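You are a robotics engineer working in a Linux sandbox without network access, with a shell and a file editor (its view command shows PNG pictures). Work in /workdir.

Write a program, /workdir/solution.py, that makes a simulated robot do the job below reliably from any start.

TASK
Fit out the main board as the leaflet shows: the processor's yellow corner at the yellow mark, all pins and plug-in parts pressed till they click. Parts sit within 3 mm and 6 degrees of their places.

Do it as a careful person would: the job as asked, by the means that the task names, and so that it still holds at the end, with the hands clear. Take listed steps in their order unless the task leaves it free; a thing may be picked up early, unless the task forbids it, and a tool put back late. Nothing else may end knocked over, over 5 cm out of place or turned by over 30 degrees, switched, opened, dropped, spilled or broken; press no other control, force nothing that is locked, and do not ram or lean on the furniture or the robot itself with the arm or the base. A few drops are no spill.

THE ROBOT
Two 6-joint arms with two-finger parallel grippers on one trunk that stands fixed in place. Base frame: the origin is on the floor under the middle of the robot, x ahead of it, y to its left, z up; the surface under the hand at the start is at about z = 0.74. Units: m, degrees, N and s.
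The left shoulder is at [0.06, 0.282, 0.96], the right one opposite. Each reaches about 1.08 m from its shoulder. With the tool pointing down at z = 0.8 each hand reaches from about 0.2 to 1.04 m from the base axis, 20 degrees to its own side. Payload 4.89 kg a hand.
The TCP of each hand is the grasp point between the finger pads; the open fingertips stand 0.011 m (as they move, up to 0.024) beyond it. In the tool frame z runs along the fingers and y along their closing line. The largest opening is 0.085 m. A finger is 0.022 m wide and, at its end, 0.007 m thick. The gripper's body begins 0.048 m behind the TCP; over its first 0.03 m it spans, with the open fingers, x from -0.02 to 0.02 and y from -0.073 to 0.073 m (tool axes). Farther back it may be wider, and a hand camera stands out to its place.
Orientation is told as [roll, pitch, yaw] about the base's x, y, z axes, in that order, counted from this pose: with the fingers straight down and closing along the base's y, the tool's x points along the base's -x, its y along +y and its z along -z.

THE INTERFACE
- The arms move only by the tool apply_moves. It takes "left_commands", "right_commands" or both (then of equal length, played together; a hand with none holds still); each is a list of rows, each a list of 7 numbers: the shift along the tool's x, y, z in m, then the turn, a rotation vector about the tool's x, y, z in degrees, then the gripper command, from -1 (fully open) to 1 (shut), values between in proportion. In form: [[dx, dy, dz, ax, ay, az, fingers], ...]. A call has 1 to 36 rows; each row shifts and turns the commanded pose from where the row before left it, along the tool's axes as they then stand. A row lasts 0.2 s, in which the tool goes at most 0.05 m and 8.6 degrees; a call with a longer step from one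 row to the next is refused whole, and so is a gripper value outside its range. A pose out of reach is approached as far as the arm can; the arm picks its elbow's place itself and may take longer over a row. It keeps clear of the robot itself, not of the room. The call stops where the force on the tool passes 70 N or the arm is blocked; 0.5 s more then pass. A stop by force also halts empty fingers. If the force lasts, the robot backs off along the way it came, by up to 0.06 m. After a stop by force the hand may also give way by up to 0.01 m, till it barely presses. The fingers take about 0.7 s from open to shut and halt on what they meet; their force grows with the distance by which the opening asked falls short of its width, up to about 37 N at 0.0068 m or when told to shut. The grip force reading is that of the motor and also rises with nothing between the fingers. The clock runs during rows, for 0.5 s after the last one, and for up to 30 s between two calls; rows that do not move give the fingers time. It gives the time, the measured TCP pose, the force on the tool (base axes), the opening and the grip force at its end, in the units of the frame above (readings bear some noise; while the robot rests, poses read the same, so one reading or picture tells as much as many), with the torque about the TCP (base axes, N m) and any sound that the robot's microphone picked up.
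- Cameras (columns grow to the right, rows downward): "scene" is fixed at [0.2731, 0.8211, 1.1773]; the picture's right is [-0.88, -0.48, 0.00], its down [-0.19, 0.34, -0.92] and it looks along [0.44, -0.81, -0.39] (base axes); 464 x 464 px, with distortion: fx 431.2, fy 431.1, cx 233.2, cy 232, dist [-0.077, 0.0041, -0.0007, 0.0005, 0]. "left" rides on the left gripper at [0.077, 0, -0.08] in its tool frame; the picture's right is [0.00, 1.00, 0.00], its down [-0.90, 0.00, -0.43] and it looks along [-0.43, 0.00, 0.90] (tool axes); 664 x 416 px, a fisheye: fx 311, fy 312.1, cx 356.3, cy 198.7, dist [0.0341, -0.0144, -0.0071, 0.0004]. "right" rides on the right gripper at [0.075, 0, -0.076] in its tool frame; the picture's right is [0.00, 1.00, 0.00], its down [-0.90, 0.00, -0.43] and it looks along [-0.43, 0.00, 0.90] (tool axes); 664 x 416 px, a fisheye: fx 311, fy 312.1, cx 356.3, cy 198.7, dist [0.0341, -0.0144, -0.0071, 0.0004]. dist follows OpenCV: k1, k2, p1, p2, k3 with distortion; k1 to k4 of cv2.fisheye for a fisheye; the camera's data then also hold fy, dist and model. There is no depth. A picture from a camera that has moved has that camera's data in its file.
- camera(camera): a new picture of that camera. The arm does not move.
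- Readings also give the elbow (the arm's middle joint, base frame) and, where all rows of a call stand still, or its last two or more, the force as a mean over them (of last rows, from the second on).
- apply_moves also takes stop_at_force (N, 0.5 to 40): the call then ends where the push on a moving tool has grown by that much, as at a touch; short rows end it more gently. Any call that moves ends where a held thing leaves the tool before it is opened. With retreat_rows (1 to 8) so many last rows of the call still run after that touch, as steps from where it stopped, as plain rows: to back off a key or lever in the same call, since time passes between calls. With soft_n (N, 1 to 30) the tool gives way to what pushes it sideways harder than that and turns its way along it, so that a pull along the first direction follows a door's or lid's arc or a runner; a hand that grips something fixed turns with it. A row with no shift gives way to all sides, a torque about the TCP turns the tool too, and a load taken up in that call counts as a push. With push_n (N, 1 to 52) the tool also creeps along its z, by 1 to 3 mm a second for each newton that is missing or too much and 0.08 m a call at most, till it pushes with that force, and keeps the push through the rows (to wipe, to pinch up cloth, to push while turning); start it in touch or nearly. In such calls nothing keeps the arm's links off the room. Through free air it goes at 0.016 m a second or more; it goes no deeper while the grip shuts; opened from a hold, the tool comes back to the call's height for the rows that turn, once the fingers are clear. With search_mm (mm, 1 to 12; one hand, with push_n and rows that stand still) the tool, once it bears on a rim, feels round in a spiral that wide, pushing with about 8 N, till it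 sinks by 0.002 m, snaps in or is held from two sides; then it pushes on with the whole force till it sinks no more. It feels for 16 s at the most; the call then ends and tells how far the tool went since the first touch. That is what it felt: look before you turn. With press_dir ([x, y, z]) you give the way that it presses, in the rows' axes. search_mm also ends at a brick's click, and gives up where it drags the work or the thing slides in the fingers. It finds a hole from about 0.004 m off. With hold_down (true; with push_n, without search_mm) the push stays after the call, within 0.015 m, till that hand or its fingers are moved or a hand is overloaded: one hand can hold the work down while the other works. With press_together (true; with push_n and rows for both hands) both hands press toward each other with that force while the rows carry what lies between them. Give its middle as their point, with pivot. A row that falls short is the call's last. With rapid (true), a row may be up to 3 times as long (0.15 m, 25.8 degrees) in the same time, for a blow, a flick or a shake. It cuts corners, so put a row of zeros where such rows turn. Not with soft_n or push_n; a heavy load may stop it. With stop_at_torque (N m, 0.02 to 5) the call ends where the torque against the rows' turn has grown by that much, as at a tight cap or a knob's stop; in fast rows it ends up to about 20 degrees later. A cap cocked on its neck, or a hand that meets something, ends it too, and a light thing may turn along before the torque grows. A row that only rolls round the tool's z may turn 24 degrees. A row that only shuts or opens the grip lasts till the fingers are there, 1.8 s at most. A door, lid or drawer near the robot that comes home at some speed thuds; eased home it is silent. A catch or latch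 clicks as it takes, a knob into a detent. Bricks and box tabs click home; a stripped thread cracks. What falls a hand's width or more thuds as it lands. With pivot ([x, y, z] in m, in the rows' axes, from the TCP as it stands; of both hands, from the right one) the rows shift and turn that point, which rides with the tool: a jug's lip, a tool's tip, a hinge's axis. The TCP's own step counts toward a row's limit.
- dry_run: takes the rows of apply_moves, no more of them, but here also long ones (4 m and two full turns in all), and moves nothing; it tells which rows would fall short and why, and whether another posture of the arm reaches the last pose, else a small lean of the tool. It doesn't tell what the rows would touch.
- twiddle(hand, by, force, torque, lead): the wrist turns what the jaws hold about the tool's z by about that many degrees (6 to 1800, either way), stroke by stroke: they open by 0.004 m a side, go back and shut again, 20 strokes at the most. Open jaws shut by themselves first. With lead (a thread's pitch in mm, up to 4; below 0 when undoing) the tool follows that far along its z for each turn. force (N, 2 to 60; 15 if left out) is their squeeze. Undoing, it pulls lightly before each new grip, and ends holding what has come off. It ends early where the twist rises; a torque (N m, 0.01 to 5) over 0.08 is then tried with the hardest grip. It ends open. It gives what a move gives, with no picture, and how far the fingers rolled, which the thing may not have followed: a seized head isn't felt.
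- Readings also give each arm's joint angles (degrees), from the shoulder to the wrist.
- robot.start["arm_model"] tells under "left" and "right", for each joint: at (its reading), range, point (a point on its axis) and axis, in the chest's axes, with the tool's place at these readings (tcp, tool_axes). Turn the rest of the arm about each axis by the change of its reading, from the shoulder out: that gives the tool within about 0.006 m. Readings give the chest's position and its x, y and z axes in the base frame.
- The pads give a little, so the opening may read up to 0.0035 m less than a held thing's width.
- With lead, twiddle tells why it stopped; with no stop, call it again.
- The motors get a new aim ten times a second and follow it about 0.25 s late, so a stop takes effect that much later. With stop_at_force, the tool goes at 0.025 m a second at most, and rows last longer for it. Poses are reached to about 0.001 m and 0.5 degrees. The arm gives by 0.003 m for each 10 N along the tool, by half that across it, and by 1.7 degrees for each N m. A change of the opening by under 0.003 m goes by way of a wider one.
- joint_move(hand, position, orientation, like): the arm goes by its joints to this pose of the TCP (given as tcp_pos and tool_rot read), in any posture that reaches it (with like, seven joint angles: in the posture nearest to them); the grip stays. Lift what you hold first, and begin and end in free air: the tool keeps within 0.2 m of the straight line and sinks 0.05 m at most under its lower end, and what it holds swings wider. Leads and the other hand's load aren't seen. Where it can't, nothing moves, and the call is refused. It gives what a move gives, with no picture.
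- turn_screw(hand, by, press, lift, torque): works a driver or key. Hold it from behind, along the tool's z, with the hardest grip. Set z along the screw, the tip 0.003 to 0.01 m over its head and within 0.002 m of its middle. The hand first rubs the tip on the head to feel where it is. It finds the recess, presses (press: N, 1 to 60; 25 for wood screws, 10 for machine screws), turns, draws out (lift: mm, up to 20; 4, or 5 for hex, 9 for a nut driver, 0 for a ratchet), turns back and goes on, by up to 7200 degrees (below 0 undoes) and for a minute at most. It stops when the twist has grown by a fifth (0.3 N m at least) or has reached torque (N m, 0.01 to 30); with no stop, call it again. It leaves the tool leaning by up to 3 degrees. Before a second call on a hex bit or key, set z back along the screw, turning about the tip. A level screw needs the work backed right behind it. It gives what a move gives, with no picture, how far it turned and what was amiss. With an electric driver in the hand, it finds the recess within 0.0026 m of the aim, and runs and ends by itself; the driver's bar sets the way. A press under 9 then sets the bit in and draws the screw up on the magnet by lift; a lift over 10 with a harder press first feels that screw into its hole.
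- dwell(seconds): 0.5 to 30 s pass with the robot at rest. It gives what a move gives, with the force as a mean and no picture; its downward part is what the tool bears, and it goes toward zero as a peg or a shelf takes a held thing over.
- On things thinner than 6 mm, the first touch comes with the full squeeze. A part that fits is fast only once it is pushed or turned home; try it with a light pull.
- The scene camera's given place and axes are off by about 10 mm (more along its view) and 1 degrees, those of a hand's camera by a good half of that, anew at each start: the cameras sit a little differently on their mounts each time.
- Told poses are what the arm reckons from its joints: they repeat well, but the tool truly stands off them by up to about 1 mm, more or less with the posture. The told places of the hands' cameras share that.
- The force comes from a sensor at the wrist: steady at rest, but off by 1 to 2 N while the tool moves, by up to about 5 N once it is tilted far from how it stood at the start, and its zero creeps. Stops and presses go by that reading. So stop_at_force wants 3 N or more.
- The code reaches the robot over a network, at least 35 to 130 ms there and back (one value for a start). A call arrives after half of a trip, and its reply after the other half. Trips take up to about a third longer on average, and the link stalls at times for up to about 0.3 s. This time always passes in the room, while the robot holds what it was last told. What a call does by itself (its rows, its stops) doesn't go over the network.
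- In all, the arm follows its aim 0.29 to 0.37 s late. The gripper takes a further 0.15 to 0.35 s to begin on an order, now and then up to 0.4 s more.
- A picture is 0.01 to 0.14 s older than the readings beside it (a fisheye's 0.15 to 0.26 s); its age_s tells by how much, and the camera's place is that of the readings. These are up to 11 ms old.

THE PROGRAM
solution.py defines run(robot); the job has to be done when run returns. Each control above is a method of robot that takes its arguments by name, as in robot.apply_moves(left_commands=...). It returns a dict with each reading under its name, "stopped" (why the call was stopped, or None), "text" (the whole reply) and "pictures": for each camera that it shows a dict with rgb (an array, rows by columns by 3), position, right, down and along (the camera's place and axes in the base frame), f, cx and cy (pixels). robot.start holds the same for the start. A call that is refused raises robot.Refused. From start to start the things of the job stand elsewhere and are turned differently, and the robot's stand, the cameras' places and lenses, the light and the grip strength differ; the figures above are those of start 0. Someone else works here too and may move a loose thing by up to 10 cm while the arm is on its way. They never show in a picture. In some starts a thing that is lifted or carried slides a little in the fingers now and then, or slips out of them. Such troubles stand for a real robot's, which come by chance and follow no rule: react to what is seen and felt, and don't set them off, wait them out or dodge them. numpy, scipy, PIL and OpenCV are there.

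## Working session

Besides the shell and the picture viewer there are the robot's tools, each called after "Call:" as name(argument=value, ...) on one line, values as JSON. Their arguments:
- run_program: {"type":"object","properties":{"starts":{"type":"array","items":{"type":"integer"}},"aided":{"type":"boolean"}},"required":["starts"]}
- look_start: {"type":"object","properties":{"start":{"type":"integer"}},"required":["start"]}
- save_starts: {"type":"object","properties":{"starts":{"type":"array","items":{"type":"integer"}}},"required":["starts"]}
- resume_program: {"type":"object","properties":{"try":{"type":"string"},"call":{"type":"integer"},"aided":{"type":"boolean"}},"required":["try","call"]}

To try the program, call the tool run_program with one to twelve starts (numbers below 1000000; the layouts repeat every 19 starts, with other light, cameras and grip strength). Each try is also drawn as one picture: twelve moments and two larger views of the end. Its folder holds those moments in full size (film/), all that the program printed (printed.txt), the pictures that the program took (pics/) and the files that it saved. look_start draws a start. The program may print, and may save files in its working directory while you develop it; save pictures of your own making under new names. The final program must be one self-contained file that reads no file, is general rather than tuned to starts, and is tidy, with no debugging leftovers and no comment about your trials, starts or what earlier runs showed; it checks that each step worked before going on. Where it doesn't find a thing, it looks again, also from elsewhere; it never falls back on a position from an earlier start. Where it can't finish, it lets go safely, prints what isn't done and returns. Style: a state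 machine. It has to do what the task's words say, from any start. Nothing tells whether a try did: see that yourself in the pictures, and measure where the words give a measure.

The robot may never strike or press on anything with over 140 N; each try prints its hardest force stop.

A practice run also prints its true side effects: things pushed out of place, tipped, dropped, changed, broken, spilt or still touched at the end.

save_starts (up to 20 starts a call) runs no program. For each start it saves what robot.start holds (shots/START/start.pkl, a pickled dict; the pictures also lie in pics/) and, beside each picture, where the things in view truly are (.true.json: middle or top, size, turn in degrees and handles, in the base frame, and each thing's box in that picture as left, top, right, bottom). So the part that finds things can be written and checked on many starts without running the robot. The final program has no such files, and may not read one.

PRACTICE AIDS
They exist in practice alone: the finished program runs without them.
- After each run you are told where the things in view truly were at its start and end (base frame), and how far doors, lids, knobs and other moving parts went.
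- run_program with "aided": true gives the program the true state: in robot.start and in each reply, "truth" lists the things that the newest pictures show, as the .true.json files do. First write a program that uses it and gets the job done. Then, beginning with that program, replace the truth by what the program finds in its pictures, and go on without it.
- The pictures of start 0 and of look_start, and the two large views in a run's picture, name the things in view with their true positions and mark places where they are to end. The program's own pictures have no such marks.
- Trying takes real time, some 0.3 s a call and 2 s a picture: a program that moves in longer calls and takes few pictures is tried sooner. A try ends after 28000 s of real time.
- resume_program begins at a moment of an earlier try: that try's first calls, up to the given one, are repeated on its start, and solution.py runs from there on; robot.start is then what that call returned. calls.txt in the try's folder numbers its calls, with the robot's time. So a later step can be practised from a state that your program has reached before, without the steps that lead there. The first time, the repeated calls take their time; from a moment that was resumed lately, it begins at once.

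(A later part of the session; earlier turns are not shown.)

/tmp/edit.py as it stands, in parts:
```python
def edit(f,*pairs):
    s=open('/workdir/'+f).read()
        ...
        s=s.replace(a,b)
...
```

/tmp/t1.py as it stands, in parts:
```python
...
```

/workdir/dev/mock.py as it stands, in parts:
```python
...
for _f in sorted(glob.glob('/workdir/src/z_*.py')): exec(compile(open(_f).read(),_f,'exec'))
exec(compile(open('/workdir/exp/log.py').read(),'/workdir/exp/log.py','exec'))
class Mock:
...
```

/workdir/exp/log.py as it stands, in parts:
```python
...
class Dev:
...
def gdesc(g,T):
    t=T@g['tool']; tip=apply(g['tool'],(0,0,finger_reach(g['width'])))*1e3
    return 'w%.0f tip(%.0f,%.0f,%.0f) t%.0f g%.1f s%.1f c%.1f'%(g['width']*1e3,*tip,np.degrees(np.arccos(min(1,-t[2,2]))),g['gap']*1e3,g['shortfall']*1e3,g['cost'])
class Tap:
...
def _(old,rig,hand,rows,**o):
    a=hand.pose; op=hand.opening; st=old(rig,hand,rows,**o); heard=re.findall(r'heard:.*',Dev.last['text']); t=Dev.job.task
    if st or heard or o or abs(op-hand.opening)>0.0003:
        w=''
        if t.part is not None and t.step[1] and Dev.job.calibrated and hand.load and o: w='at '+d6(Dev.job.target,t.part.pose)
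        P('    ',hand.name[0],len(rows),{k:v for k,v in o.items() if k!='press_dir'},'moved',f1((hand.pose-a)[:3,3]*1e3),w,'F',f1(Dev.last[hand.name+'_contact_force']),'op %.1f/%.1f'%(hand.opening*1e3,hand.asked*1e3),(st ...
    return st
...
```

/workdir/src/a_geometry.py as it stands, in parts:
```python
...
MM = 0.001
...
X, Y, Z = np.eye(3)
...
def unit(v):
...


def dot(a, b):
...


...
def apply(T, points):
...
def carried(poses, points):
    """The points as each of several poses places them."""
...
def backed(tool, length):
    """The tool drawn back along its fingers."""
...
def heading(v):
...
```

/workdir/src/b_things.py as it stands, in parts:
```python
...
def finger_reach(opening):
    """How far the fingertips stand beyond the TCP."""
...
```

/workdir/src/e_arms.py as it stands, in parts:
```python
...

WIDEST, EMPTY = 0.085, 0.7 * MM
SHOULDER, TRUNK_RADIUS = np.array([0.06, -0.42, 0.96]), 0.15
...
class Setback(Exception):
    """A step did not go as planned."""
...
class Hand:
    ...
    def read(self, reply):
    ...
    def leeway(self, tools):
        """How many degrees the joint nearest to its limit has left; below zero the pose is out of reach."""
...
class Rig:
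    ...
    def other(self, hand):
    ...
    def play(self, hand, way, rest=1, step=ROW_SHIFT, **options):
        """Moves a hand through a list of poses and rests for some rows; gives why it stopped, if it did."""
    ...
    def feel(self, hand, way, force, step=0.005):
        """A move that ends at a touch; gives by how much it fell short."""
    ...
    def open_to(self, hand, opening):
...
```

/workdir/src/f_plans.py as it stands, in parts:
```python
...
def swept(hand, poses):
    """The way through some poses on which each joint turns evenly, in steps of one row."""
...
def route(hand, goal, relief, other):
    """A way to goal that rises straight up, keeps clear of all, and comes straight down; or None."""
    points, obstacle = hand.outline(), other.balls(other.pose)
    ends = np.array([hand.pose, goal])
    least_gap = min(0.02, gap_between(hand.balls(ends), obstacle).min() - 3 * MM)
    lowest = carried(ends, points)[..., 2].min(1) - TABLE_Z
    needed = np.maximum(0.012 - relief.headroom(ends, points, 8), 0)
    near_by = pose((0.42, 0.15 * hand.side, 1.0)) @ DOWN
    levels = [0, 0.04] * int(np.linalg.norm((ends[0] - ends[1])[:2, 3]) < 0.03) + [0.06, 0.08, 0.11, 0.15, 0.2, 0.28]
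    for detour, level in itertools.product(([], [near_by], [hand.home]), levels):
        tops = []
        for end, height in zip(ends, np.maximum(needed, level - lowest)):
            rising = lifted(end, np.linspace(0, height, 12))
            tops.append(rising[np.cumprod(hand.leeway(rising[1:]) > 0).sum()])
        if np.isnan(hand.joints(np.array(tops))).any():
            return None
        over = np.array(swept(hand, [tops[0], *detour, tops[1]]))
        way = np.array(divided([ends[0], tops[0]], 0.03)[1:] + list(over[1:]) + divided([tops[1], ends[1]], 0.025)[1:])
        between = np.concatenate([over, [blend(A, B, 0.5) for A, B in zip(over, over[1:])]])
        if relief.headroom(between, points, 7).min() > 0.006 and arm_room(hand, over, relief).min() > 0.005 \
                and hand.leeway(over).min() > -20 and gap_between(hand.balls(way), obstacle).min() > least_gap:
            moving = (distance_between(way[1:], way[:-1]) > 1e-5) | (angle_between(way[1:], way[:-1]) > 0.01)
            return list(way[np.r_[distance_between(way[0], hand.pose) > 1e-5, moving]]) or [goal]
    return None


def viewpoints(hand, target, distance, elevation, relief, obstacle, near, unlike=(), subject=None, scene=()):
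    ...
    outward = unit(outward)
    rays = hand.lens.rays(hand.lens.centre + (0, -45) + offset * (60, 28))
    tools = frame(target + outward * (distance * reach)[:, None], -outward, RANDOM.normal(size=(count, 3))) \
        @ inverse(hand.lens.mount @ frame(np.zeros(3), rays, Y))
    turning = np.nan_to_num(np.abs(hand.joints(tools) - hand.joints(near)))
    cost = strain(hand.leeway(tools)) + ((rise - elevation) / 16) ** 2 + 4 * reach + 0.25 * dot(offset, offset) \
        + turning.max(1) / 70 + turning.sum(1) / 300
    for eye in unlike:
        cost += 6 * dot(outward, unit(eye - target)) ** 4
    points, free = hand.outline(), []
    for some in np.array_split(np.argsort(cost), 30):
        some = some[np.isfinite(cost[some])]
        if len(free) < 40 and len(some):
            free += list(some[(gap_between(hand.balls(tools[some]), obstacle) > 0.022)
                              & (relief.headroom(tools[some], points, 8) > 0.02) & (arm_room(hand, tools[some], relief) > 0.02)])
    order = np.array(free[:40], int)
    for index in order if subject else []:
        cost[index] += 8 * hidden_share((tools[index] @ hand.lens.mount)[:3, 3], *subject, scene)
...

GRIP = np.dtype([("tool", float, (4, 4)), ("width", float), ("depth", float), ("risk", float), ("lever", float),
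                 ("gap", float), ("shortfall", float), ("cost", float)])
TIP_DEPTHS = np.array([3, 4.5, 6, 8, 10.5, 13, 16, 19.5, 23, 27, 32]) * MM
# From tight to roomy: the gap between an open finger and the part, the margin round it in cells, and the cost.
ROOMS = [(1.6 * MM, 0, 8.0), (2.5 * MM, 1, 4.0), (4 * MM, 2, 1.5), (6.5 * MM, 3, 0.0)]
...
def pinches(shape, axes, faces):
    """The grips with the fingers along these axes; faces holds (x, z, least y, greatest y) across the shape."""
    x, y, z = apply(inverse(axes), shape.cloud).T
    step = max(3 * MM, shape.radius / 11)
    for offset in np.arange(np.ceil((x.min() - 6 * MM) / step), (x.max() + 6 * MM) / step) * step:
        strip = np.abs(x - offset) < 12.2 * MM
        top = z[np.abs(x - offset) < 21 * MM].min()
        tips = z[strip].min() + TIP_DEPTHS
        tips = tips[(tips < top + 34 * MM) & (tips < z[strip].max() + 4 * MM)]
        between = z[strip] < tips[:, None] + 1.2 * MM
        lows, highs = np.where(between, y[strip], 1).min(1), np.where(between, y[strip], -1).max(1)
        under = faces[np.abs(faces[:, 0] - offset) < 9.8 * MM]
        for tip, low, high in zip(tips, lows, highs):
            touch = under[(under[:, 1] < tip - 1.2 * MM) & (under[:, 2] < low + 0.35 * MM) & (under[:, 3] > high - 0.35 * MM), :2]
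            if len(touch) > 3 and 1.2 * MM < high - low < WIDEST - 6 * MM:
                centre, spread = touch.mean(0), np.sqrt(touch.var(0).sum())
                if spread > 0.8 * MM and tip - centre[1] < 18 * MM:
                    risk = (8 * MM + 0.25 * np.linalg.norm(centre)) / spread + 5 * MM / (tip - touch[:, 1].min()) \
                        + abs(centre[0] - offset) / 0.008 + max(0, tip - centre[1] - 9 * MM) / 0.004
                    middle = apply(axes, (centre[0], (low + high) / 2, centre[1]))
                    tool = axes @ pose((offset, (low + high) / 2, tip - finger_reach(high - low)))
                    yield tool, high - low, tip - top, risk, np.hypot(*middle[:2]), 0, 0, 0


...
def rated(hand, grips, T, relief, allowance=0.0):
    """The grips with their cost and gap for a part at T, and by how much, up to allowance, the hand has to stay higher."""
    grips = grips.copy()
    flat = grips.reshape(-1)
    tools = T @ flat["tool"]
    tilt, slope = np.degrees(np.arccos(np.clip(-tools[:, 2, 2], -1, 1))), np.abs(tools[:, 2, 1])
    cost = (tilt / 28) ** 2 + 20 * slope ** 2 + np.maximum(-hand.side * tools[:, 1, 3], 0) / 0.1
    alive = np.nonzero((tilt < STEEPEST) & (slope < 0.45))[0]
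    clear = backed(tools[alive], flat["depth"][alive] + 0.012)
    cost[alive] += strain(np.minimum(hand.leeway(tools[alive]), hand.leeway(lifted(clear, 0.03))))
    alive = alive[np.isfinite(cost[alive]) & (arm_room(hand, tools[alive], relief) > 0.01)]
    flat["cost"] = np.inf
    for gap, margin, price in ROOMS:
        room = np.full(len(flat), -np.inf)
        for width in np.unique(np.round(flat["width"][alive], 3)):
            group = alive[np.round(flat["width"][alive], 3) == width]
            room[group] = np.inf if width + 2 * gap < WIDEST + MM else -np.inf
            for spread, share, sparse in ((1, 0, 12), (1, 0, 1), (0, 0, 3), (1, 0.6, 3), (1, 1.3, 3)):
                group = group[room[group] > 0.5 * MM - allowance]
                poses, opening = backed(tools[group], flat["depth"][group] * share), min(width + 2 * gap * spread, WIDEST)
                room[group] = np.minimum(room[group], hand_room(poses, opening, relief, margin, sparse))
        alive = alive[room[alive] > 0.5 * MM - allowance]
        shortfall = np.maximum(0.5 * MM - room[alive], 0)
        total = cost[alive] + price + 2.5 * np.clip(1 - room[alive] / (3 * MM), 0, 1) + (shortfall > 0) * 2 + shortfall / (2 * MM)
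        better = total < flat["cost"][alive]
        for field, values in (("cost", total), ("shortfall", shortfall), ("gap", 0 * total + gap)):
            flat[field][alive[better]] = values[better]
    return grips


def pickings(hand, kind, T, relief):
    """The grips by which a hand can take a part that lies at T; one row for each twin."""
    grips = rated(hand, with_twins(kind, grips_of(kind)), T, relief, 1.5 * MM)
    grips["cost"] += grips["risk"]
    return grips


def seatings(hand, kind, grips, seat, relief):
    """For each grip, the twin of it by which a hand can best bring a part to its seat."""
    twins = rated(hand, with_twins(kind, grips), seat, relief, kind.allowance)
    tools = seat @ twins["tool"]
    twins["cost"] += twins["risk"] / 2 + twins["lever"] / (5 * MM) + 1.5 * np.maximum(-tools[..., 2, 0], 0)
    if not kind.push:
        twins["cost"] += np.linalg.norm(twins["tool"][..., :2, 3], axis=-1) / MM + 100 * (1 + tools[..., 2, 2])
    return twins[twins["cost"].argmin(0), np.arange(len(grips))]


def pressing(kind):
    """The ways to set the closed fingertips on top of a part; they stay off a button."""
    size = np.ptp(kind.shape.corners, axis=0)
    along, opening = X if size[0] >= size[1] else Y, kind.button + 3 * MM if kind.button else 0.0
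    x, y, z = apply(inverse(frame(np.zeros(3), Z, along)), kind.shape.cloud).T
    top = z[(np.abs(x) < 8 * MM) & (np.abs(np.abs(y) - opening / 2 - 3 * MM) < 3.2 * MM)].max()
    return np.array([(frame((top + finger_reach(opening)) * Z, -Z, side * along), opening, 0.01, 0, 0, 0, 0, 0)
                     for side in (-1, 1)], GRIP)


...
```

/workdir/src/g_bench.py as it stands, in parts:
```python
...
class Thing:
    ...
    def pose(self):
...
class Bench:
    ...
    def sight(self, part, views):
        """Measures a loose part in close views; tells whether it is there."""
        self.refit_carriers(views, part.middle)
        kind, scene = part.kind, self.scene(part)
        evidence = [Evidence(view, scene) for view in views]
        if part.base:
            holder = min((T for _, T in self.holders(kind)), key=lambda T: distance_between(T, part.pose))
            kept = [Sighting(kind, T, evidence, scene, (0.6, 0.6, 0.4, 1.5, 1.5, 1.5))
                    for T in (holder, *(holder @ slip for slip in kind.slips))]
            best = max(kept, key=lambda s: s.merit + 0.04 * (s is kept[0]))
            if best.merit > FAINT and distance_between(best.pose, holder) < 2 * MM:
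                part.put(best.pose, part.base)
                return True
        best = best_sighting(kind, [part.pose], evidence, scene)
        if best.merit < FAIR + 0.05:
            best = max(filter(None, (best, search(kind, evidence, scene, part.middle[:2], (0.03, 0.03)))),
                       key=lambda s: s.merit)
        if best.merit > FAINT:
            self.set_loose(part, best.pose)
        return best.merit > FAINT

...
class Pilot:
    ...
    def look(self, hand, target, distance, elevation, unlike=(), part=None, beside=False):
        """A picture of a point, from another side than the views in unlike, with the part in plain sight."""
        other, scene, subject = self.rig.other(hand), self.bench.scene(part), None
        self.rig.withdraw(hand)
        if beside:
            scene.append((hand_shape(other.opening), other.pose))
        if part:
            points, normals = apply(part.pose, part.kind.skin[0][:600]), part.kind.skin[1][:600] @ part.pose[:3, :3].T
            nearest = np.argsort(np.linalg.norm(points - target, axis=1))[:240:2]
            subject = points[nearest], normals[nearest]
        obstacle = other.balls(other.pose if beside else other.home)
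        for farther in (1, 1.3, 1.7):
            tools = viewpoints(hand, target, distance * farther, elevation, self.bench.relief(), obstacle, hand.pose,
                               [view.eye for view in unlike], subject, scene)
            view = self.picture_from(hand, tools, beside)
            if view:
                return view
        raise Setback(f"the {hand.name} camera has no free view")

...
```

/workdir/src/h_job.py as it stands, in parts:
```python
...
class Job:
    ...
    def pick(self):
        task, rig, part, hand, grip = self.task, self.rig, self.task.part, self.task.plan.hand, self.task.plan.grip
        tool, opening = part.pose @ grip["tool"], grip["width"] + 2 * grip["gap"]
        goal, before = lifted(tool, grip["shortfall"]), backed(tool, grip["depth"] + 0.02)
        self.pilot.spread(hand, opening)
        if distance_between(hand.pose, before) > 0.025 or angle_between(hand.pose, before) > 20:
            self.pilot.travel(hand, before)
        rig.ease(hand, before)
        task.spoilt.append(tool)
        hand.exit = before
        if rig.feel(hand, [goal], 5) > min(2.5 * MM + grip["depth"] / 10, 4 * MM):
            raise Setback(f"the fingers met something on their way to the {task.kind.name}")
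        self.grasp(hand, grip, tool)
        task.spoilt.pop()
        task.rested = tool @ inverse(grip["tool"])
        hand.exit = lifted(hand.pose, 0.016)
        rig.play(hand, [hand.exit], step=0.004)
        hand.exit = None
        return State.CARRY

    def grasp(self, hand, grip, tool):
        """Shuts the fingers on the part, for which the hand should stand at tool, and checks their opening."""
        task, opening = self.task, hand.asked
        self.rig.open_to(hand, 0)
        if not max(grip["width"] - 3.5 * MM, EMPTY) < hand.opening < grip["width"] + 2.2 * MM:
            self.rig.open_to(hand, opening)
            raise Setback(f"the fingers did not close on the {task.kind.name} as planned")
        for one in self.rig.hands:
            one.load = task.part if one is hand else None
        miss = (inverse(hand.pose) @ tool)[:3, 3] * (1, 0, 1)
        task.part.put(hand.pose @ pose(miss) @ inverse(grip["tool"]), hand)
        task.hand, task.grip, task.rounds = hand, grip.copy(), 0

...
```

View /workdir/v/ev.png

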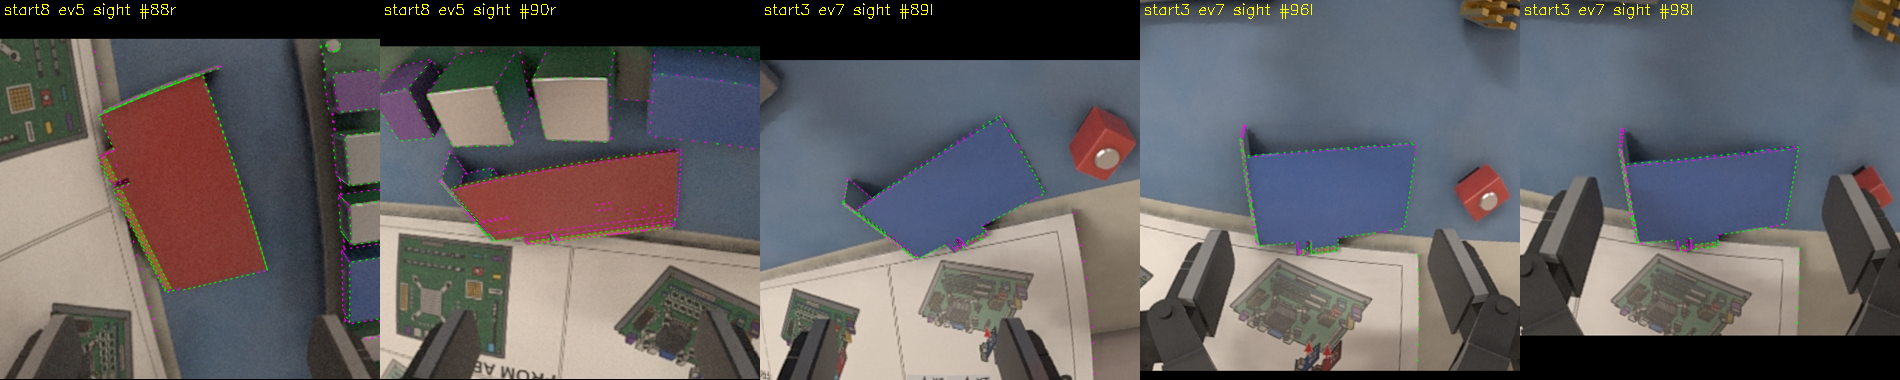

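```bash
cd /workdir; cat > /tmp/e2.py <<'EOF'
exec(open('/workdir/dev/edit.py').read())
edit('src/e_arms.py','WIDEST, EMPTY = 0.085, 0.7 * MM','WIDEST, EMPTY = 0.085, 0.3 * MM')
edit('src/f_plans.py','''GRIP = np.dtype([("tool", float, (4, 4)), ("width", float), ("depth", float), ("risk", float), ("lever", float),
                 ("gap", float), ("shortfall", float), ("cost", float)])
TIP_DEPTHS = np.array([3, 4.5, 6, 8, 10.5, 13, 16, 19.5, 23, 27, 32]) * MM
''','''# depth counts from the part's top to the fingertips, and cover from the middle of the contact to them.
GRIP = np.dtype([("tool", float, (4, 4))] + [(name, float) for name in "width depth cover risk lever gap shortfall cost".split()])
TIP_DEPTHS = np.array([3, 4.5, 6.2, 8, 10.3, 12.5, 16, 19.5, 23, 27, 32]) * MM
HALF_STRIP = 12.6 * MM
''','''    for offset in np.arange(np.ceil((x.min() - 6 * MM) / step), (x.max() + 6 * MM) / step) * step:
        strip = np.abs(x - offset) < 12.2 * MM
''','''    fine = np.arange(x.min() - 9 * MM, x.max() + 9 * MM, 0.5 * MM)
    growth = np.diff([np.ptp(y[np.abs(x - offset) < HALF_STRIP]) for offset in fine])
    beside_steps = np.r_[fine[:-1][growth > 3.5 * MM], fine[1:][growth < -3.5 * MM]]
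    for offset in np.r_[np.arange(np.ceil((x.min() - 6 * MM) / step), (x.max() + 6 * MM) / step) * step, beside_steps]:
        strip = np.abs(x - offset) < HALF_STRIP
''','''1.2 * MM < high - low < WIDEST - 6 * MM''','''2 * EMPTY < high - low < WIDEST - 6 * MM''',
'''/ spread + 5 * MM / (tip - touch[:, 1].min()) \\
''','''/ spread + 3 * (high - low < MM) \\
''','yield tool, high - low, tip - top, risk,','yield tool, high - low, tip - top, tip - centre[1], risk,',
'''+ 2.5 * np.clip(1 - room[alive] / (3 * MM), 0, 1) + (shortfall > 0) * 2 + shortfall / (2 * MM)''','''+ np.clip(1 - room[alive] / (3 * MM), 0, 1) + (shortfall > 0) + shortfall / (2 * MM)''',
'''    grips["cost"] += grips["risk"]
    return grips
''','''    grips["cost"] += grips["risk"] + shallowness(grips["cover"] - grips["shortfall"])
    return grips
''','''def pickings(hand''','''def shallowness(cover):
    """The cost of a grip whose fingertips reach only so far past the middle of the contact."""
    return (6.5 * MM / (np.maximum(cover, 0) + 0.5 * MM)) ** 2


def pickings(hand''','''twins["cost"] += twins["risk"] / 2 + twins["lever"] / (5 * MM) + 1.5 * np.maximum(-tools[..., 2, 0], 0)''',
'''twins["cost"] += (twins["risk"] + shallowness(twins["cover"])) / 2 + twins["lever"] / (5 * MM) \\
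        + 1.5 * np.maximum(-tools[..., 2, 0], 0)''','opening, 0.01, 0, 0, 0, 0, 0)','opening, 0.01, 0.01, 0, 0, 0, 0, 0)',
# routes
'''    for detour, level in itertools.product(([], [near_by], [hand.home]), levels):
''','''    aside = pose(0.09 * unit((carried(ends, -0.06 * Z[None])[:, 0] - apply(other.pose, -0.06 * Z)) * (1, 1, 0)))
    for detour, sidesteps, level in itertools.product(([], [near_by], [hand.home]), np.ndindex(2, 2), levels):
''','''        over = np.array(swept(hand, [tops[0], *detour, tops[1]]))
''','''        leave, arrive = [[move @ top] * wanted for move, top, wanted in zip(aside, tops, sidesteps)]
        if any(hand.leeway(T) < 0 for T in leave + arrive):
            continue
        over = np.array(swept(hand, [tops[0], *leave, *detour, *arrive, tops[1]]))
''','''        cost += 6 * dot(outward, unit(eye - target)) ** 4
''','''        towards = unit(eye - target)
        cost += 5 * dot(outward, towards) ** 4 + 6 * np.hypot(*towards[:2]) * np.cos(azimuth - np.radians(heading(towards))) ** 4
''')
edit('src/g_bench.py','[:240:2]','[:160:2]','(0.6, 0.6, 0.4, 1.5, 1.5, 1.5)','(0.6, 0.6, 0.4, 0.1, 0.1, 1)')
edit('src/h_job.py','''        if rig.feel(hand, [goal], 5) > min(2.5 * MM + grip["depth"] / 10, 4 * MM):
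            raise Setback(f"the fingers met something on their way to the {task.kind.name}")
''','''        if rig.feel(hand, [goal], 5) > min(2.5 * MM + grip["depth"] / 10, 4 * MM):
            raise Setback(f"the fingers met something on their way to the {task.kind.name}")
        if grip["cover"] - grip["shortfall"] < 3.5 * MM:
            growth = finger_reach(grip["width"]) - finger_reach(hand.opening)
            rig.feel(hand, [backed(goal, -growth - 2 * MM)], 4, step=1.5 * MM)
            rig.play(hand, [backed(hand.pose, growth + 0.2 * MM)])
''','''        task, opening = self.task, hand.asked
        self.rig.open_to(hand, 0)
        if not max(grip["width"] - 3.5 * MM, EMPTY) < hand.opening < grip["width"] + 2.2 * MM:
            self.rig.open_to(hand, opening)
            raise Setback(f"the fingers did not close on the {task.kind.name} as planned")
        for one in self.rig.hands:
            one.load = task.part if one is hand else None
''','''        task, opening, other = self.task, hand.asked, self.rig.other(hand)
        passed, other.load = other.load, None
        self.rig.open_to(hand, 0)
        if not max(grip["width"] - 3.5 * MM, EMPTY) < hand.opening < grip["width"] + 2.2 * MM:
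            other.load = passed
            self.rig.open_to(hand, opening)
            raise Setback(f"the fingers did not close on the {task.kind.name} as planned")
        hand.load = task.part
''')
edit('exp/log.py',"'op %.1f/%.1f'%(hand.opening*1e3,","'op %.1f/%.1f'%(Dev.last[hand.name+'_opening']*1e3,","'w%.0f tip(%.0f,%.0f,%.0f) t%.0f g%.1f s%.1f c%.1f'%(g['width']*1e3,*tip,","'w%.0f tip(%.0f,%.0f,%.0f) v%.1f t%.0f g%.1f s%.1f c%.1f'%(g['width']*1e3,*tip,g['cover']*1e3,")
EOF
python3 /tmp/e2.py; python3 /tmp/t1.py | head -20; cat dev/plans.py dev/par.sh
```

```text
left [0.59 0.02 0.83] [ 25.86  34.79  93.25 128.01  90.46 117.06] [ 0.42 -0.5   1.  ] [-33.7  -18.1  126.03 108.13  90.11 -33.5 ] 0.0205
1 40 0.04219508171081543
   [-103.68   14.95  104.57] [ 50.  46.  97. 156. 135. -64.] 0.034 False 0.45
   [-147.48  -21.87   95.56] [ 52.  50. 109. 195. 140. -79.] 0.037 False 0.42
   [-130.16  -41.9    81.88] [ 48.  52. 113. 213. 129. -85.] 0.029 False 0.42
   [-109.21  -20.03   93.58] [ 48.  53. 109. 210. 131. -96.] 0.028 False 0.39
   [-124.8    49.79   93.48] [ 54.  53.  89. 150. 149. -40.] 0.045 False 0.41
   [-148.4   -20.38   91.03] [ 50.  43. 106. 167. 133. -44.] 0.023 False 0.40
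   [-168.26   32.29   78.05] [ 53.  47.  94. 147. 143.  -9.] 0.035 False 0.39
   [-119.53   35.59  111.87] [  52.   55.  107.  202.  145. -140.] 0.040 False 0.44
1.3 40 0.015197992324829102
   [-179.05    1.33  101.22] [ 52.  42. 107. 181. 137. -25.] 0.033 False 0.39
   [-183.3    39.52   90.24] [ 50.  38. 106. 173. 128.  15.] 0.027 False 0.39
   [-194.67   28.54   95.05] [ 54.  41. 104. 169. 143.  10.] 0.031 False 0.39
   [-199.64    5.36  118.91] [ 54.  38. 105. 160. 144.  -1.] 0.031 False 0.42
   [-190.51   13.02  132.8 ] [ 51.  34. 105. 159. 127.  -8.] 0.029 False 0.42
   [-195.58  -23.86  124.29] [ 53.  37. 111. 173. 137. -26.] 0.037 False 0.41
   [-188.4    71.52   87.71] [ 53.  39.  99. 148. 143.  56.] 0.026 False 0.40
   [-172.38   14.99   69.04] [ 55.  52.  99. 170. 151. -30.] 0.037 False 0.42
1.7 40 0.013933181762695312
exec(open('/workdir/dev/lib.py').read())
st=pickle.load(open('/workdir/shots/0/start.pkl','rb')); H=[Hand(n,st) for n in('left','right')]
def desc(g,T):
    t=T@g['tool']; tip=apply(g['tool'],(0,0,finger_reach(g['width'])))*1e3
    return 'w%.0f tip(%.0f,%.0f,%.0f) t%.0f%s g%.1f s%.1f c%.1f'%(g['width']*1e3,*tip,np.degrees(np.arccos(min(1,-t[2,2]))),'u' if t[2,0]<-0.2 else '',g['gap']*1e3,g['shortfall']*1e3,g['cost'])
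for s in map(int,[a for a in sys.argv[1:] if a!='-v']):
    r=pickle.load(open(f'/workdir/dev/layout{s}.pkl','rb')); B=r['board']; t00=time.time()
    fixed=[(ROOM,r['room']),(LEAFLET,r['leaflet']),(BOARD,B),(TRAYS[0],r['trays'][0]),(TRAYS[1],r['trays'][1])]
    r0=Relief(fixed); loose=[[n,settled(SHAPES[n],T[None],r0)[0] if 'card' in n and 'mem' not in n else T] for n,T,m in r['parts'] if m>0.25]; out=[]
    for name,xyz in STEPS:
        k=PARTS[name]; seat=B@shift(*xyz); best=None; t0=time.time(); seats=None
        for th in [l for l in loose if l[0]==name]:
            rel=Relief(fixed+[(SHAPES[l[0]],l[1]) for l in loose if l is not th])
            if seats is None: seats={h:seatings(h,k,grips_of(k),seat,rel) for h in H}
            picks={h:pickings(h,k,th[1],rel) for h in H}
            p=best_plan(H,k,picks,seats,rel)
            if best is None or p and (best[0] is None or p.cost<best[0].cost): best=(p,th,picks)
        if best is None: out.append(name+' MISSING'); continue
        p,th,picks=best
        if p is None: txt='%s NOPLAN pick %.1f seat %.1f'%(name,min(x['cost'].min() for x in picks.values()),min(x['cost'].min() for x in seats.values()))
        else:
            txt='%s %s %.1f [%s]'%(name,p.hand.name[0],p.cost,desc(p.grip,th[1]))
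            if p.taken is not None: txt+=' HO [%s] room %.1f'%(desc(p.taken,seat),hand_over_room(p.grip,p.taken)*1e3)
            else:
                g=p.grip.copy().reshape(1); txt+=' -> [%s]'%desc(seatings(p.hand,k,g,seat,rel)[0],seat)
        if '-v' in sys.argv: print('  ',txt,'%.1fs'%(time.time()-t0))
        elif p is None: out.append(txt)
        elif p.cost>13 or p.taken is not None: out.append('%s %.0f%s'%(name,p.cost,'H' if p.taken is not None else ''))
        loose=[l for l in loose if l is not th]; fixed.append((k.shape,seat))
    print(s,'%.0fs'%(time.time()-t00),'; '.join(out),flush=True)
#!/bin/bash
python3 $1 0 1 2 3 4 5 6 7 8 9 > /tmp/o1 2>&1 & python3 $1 10 11 12 13 14 15 16 17 18 > /tmp/o2 2>&1; wait; cat /tmp/o1 /tmp/o2
```

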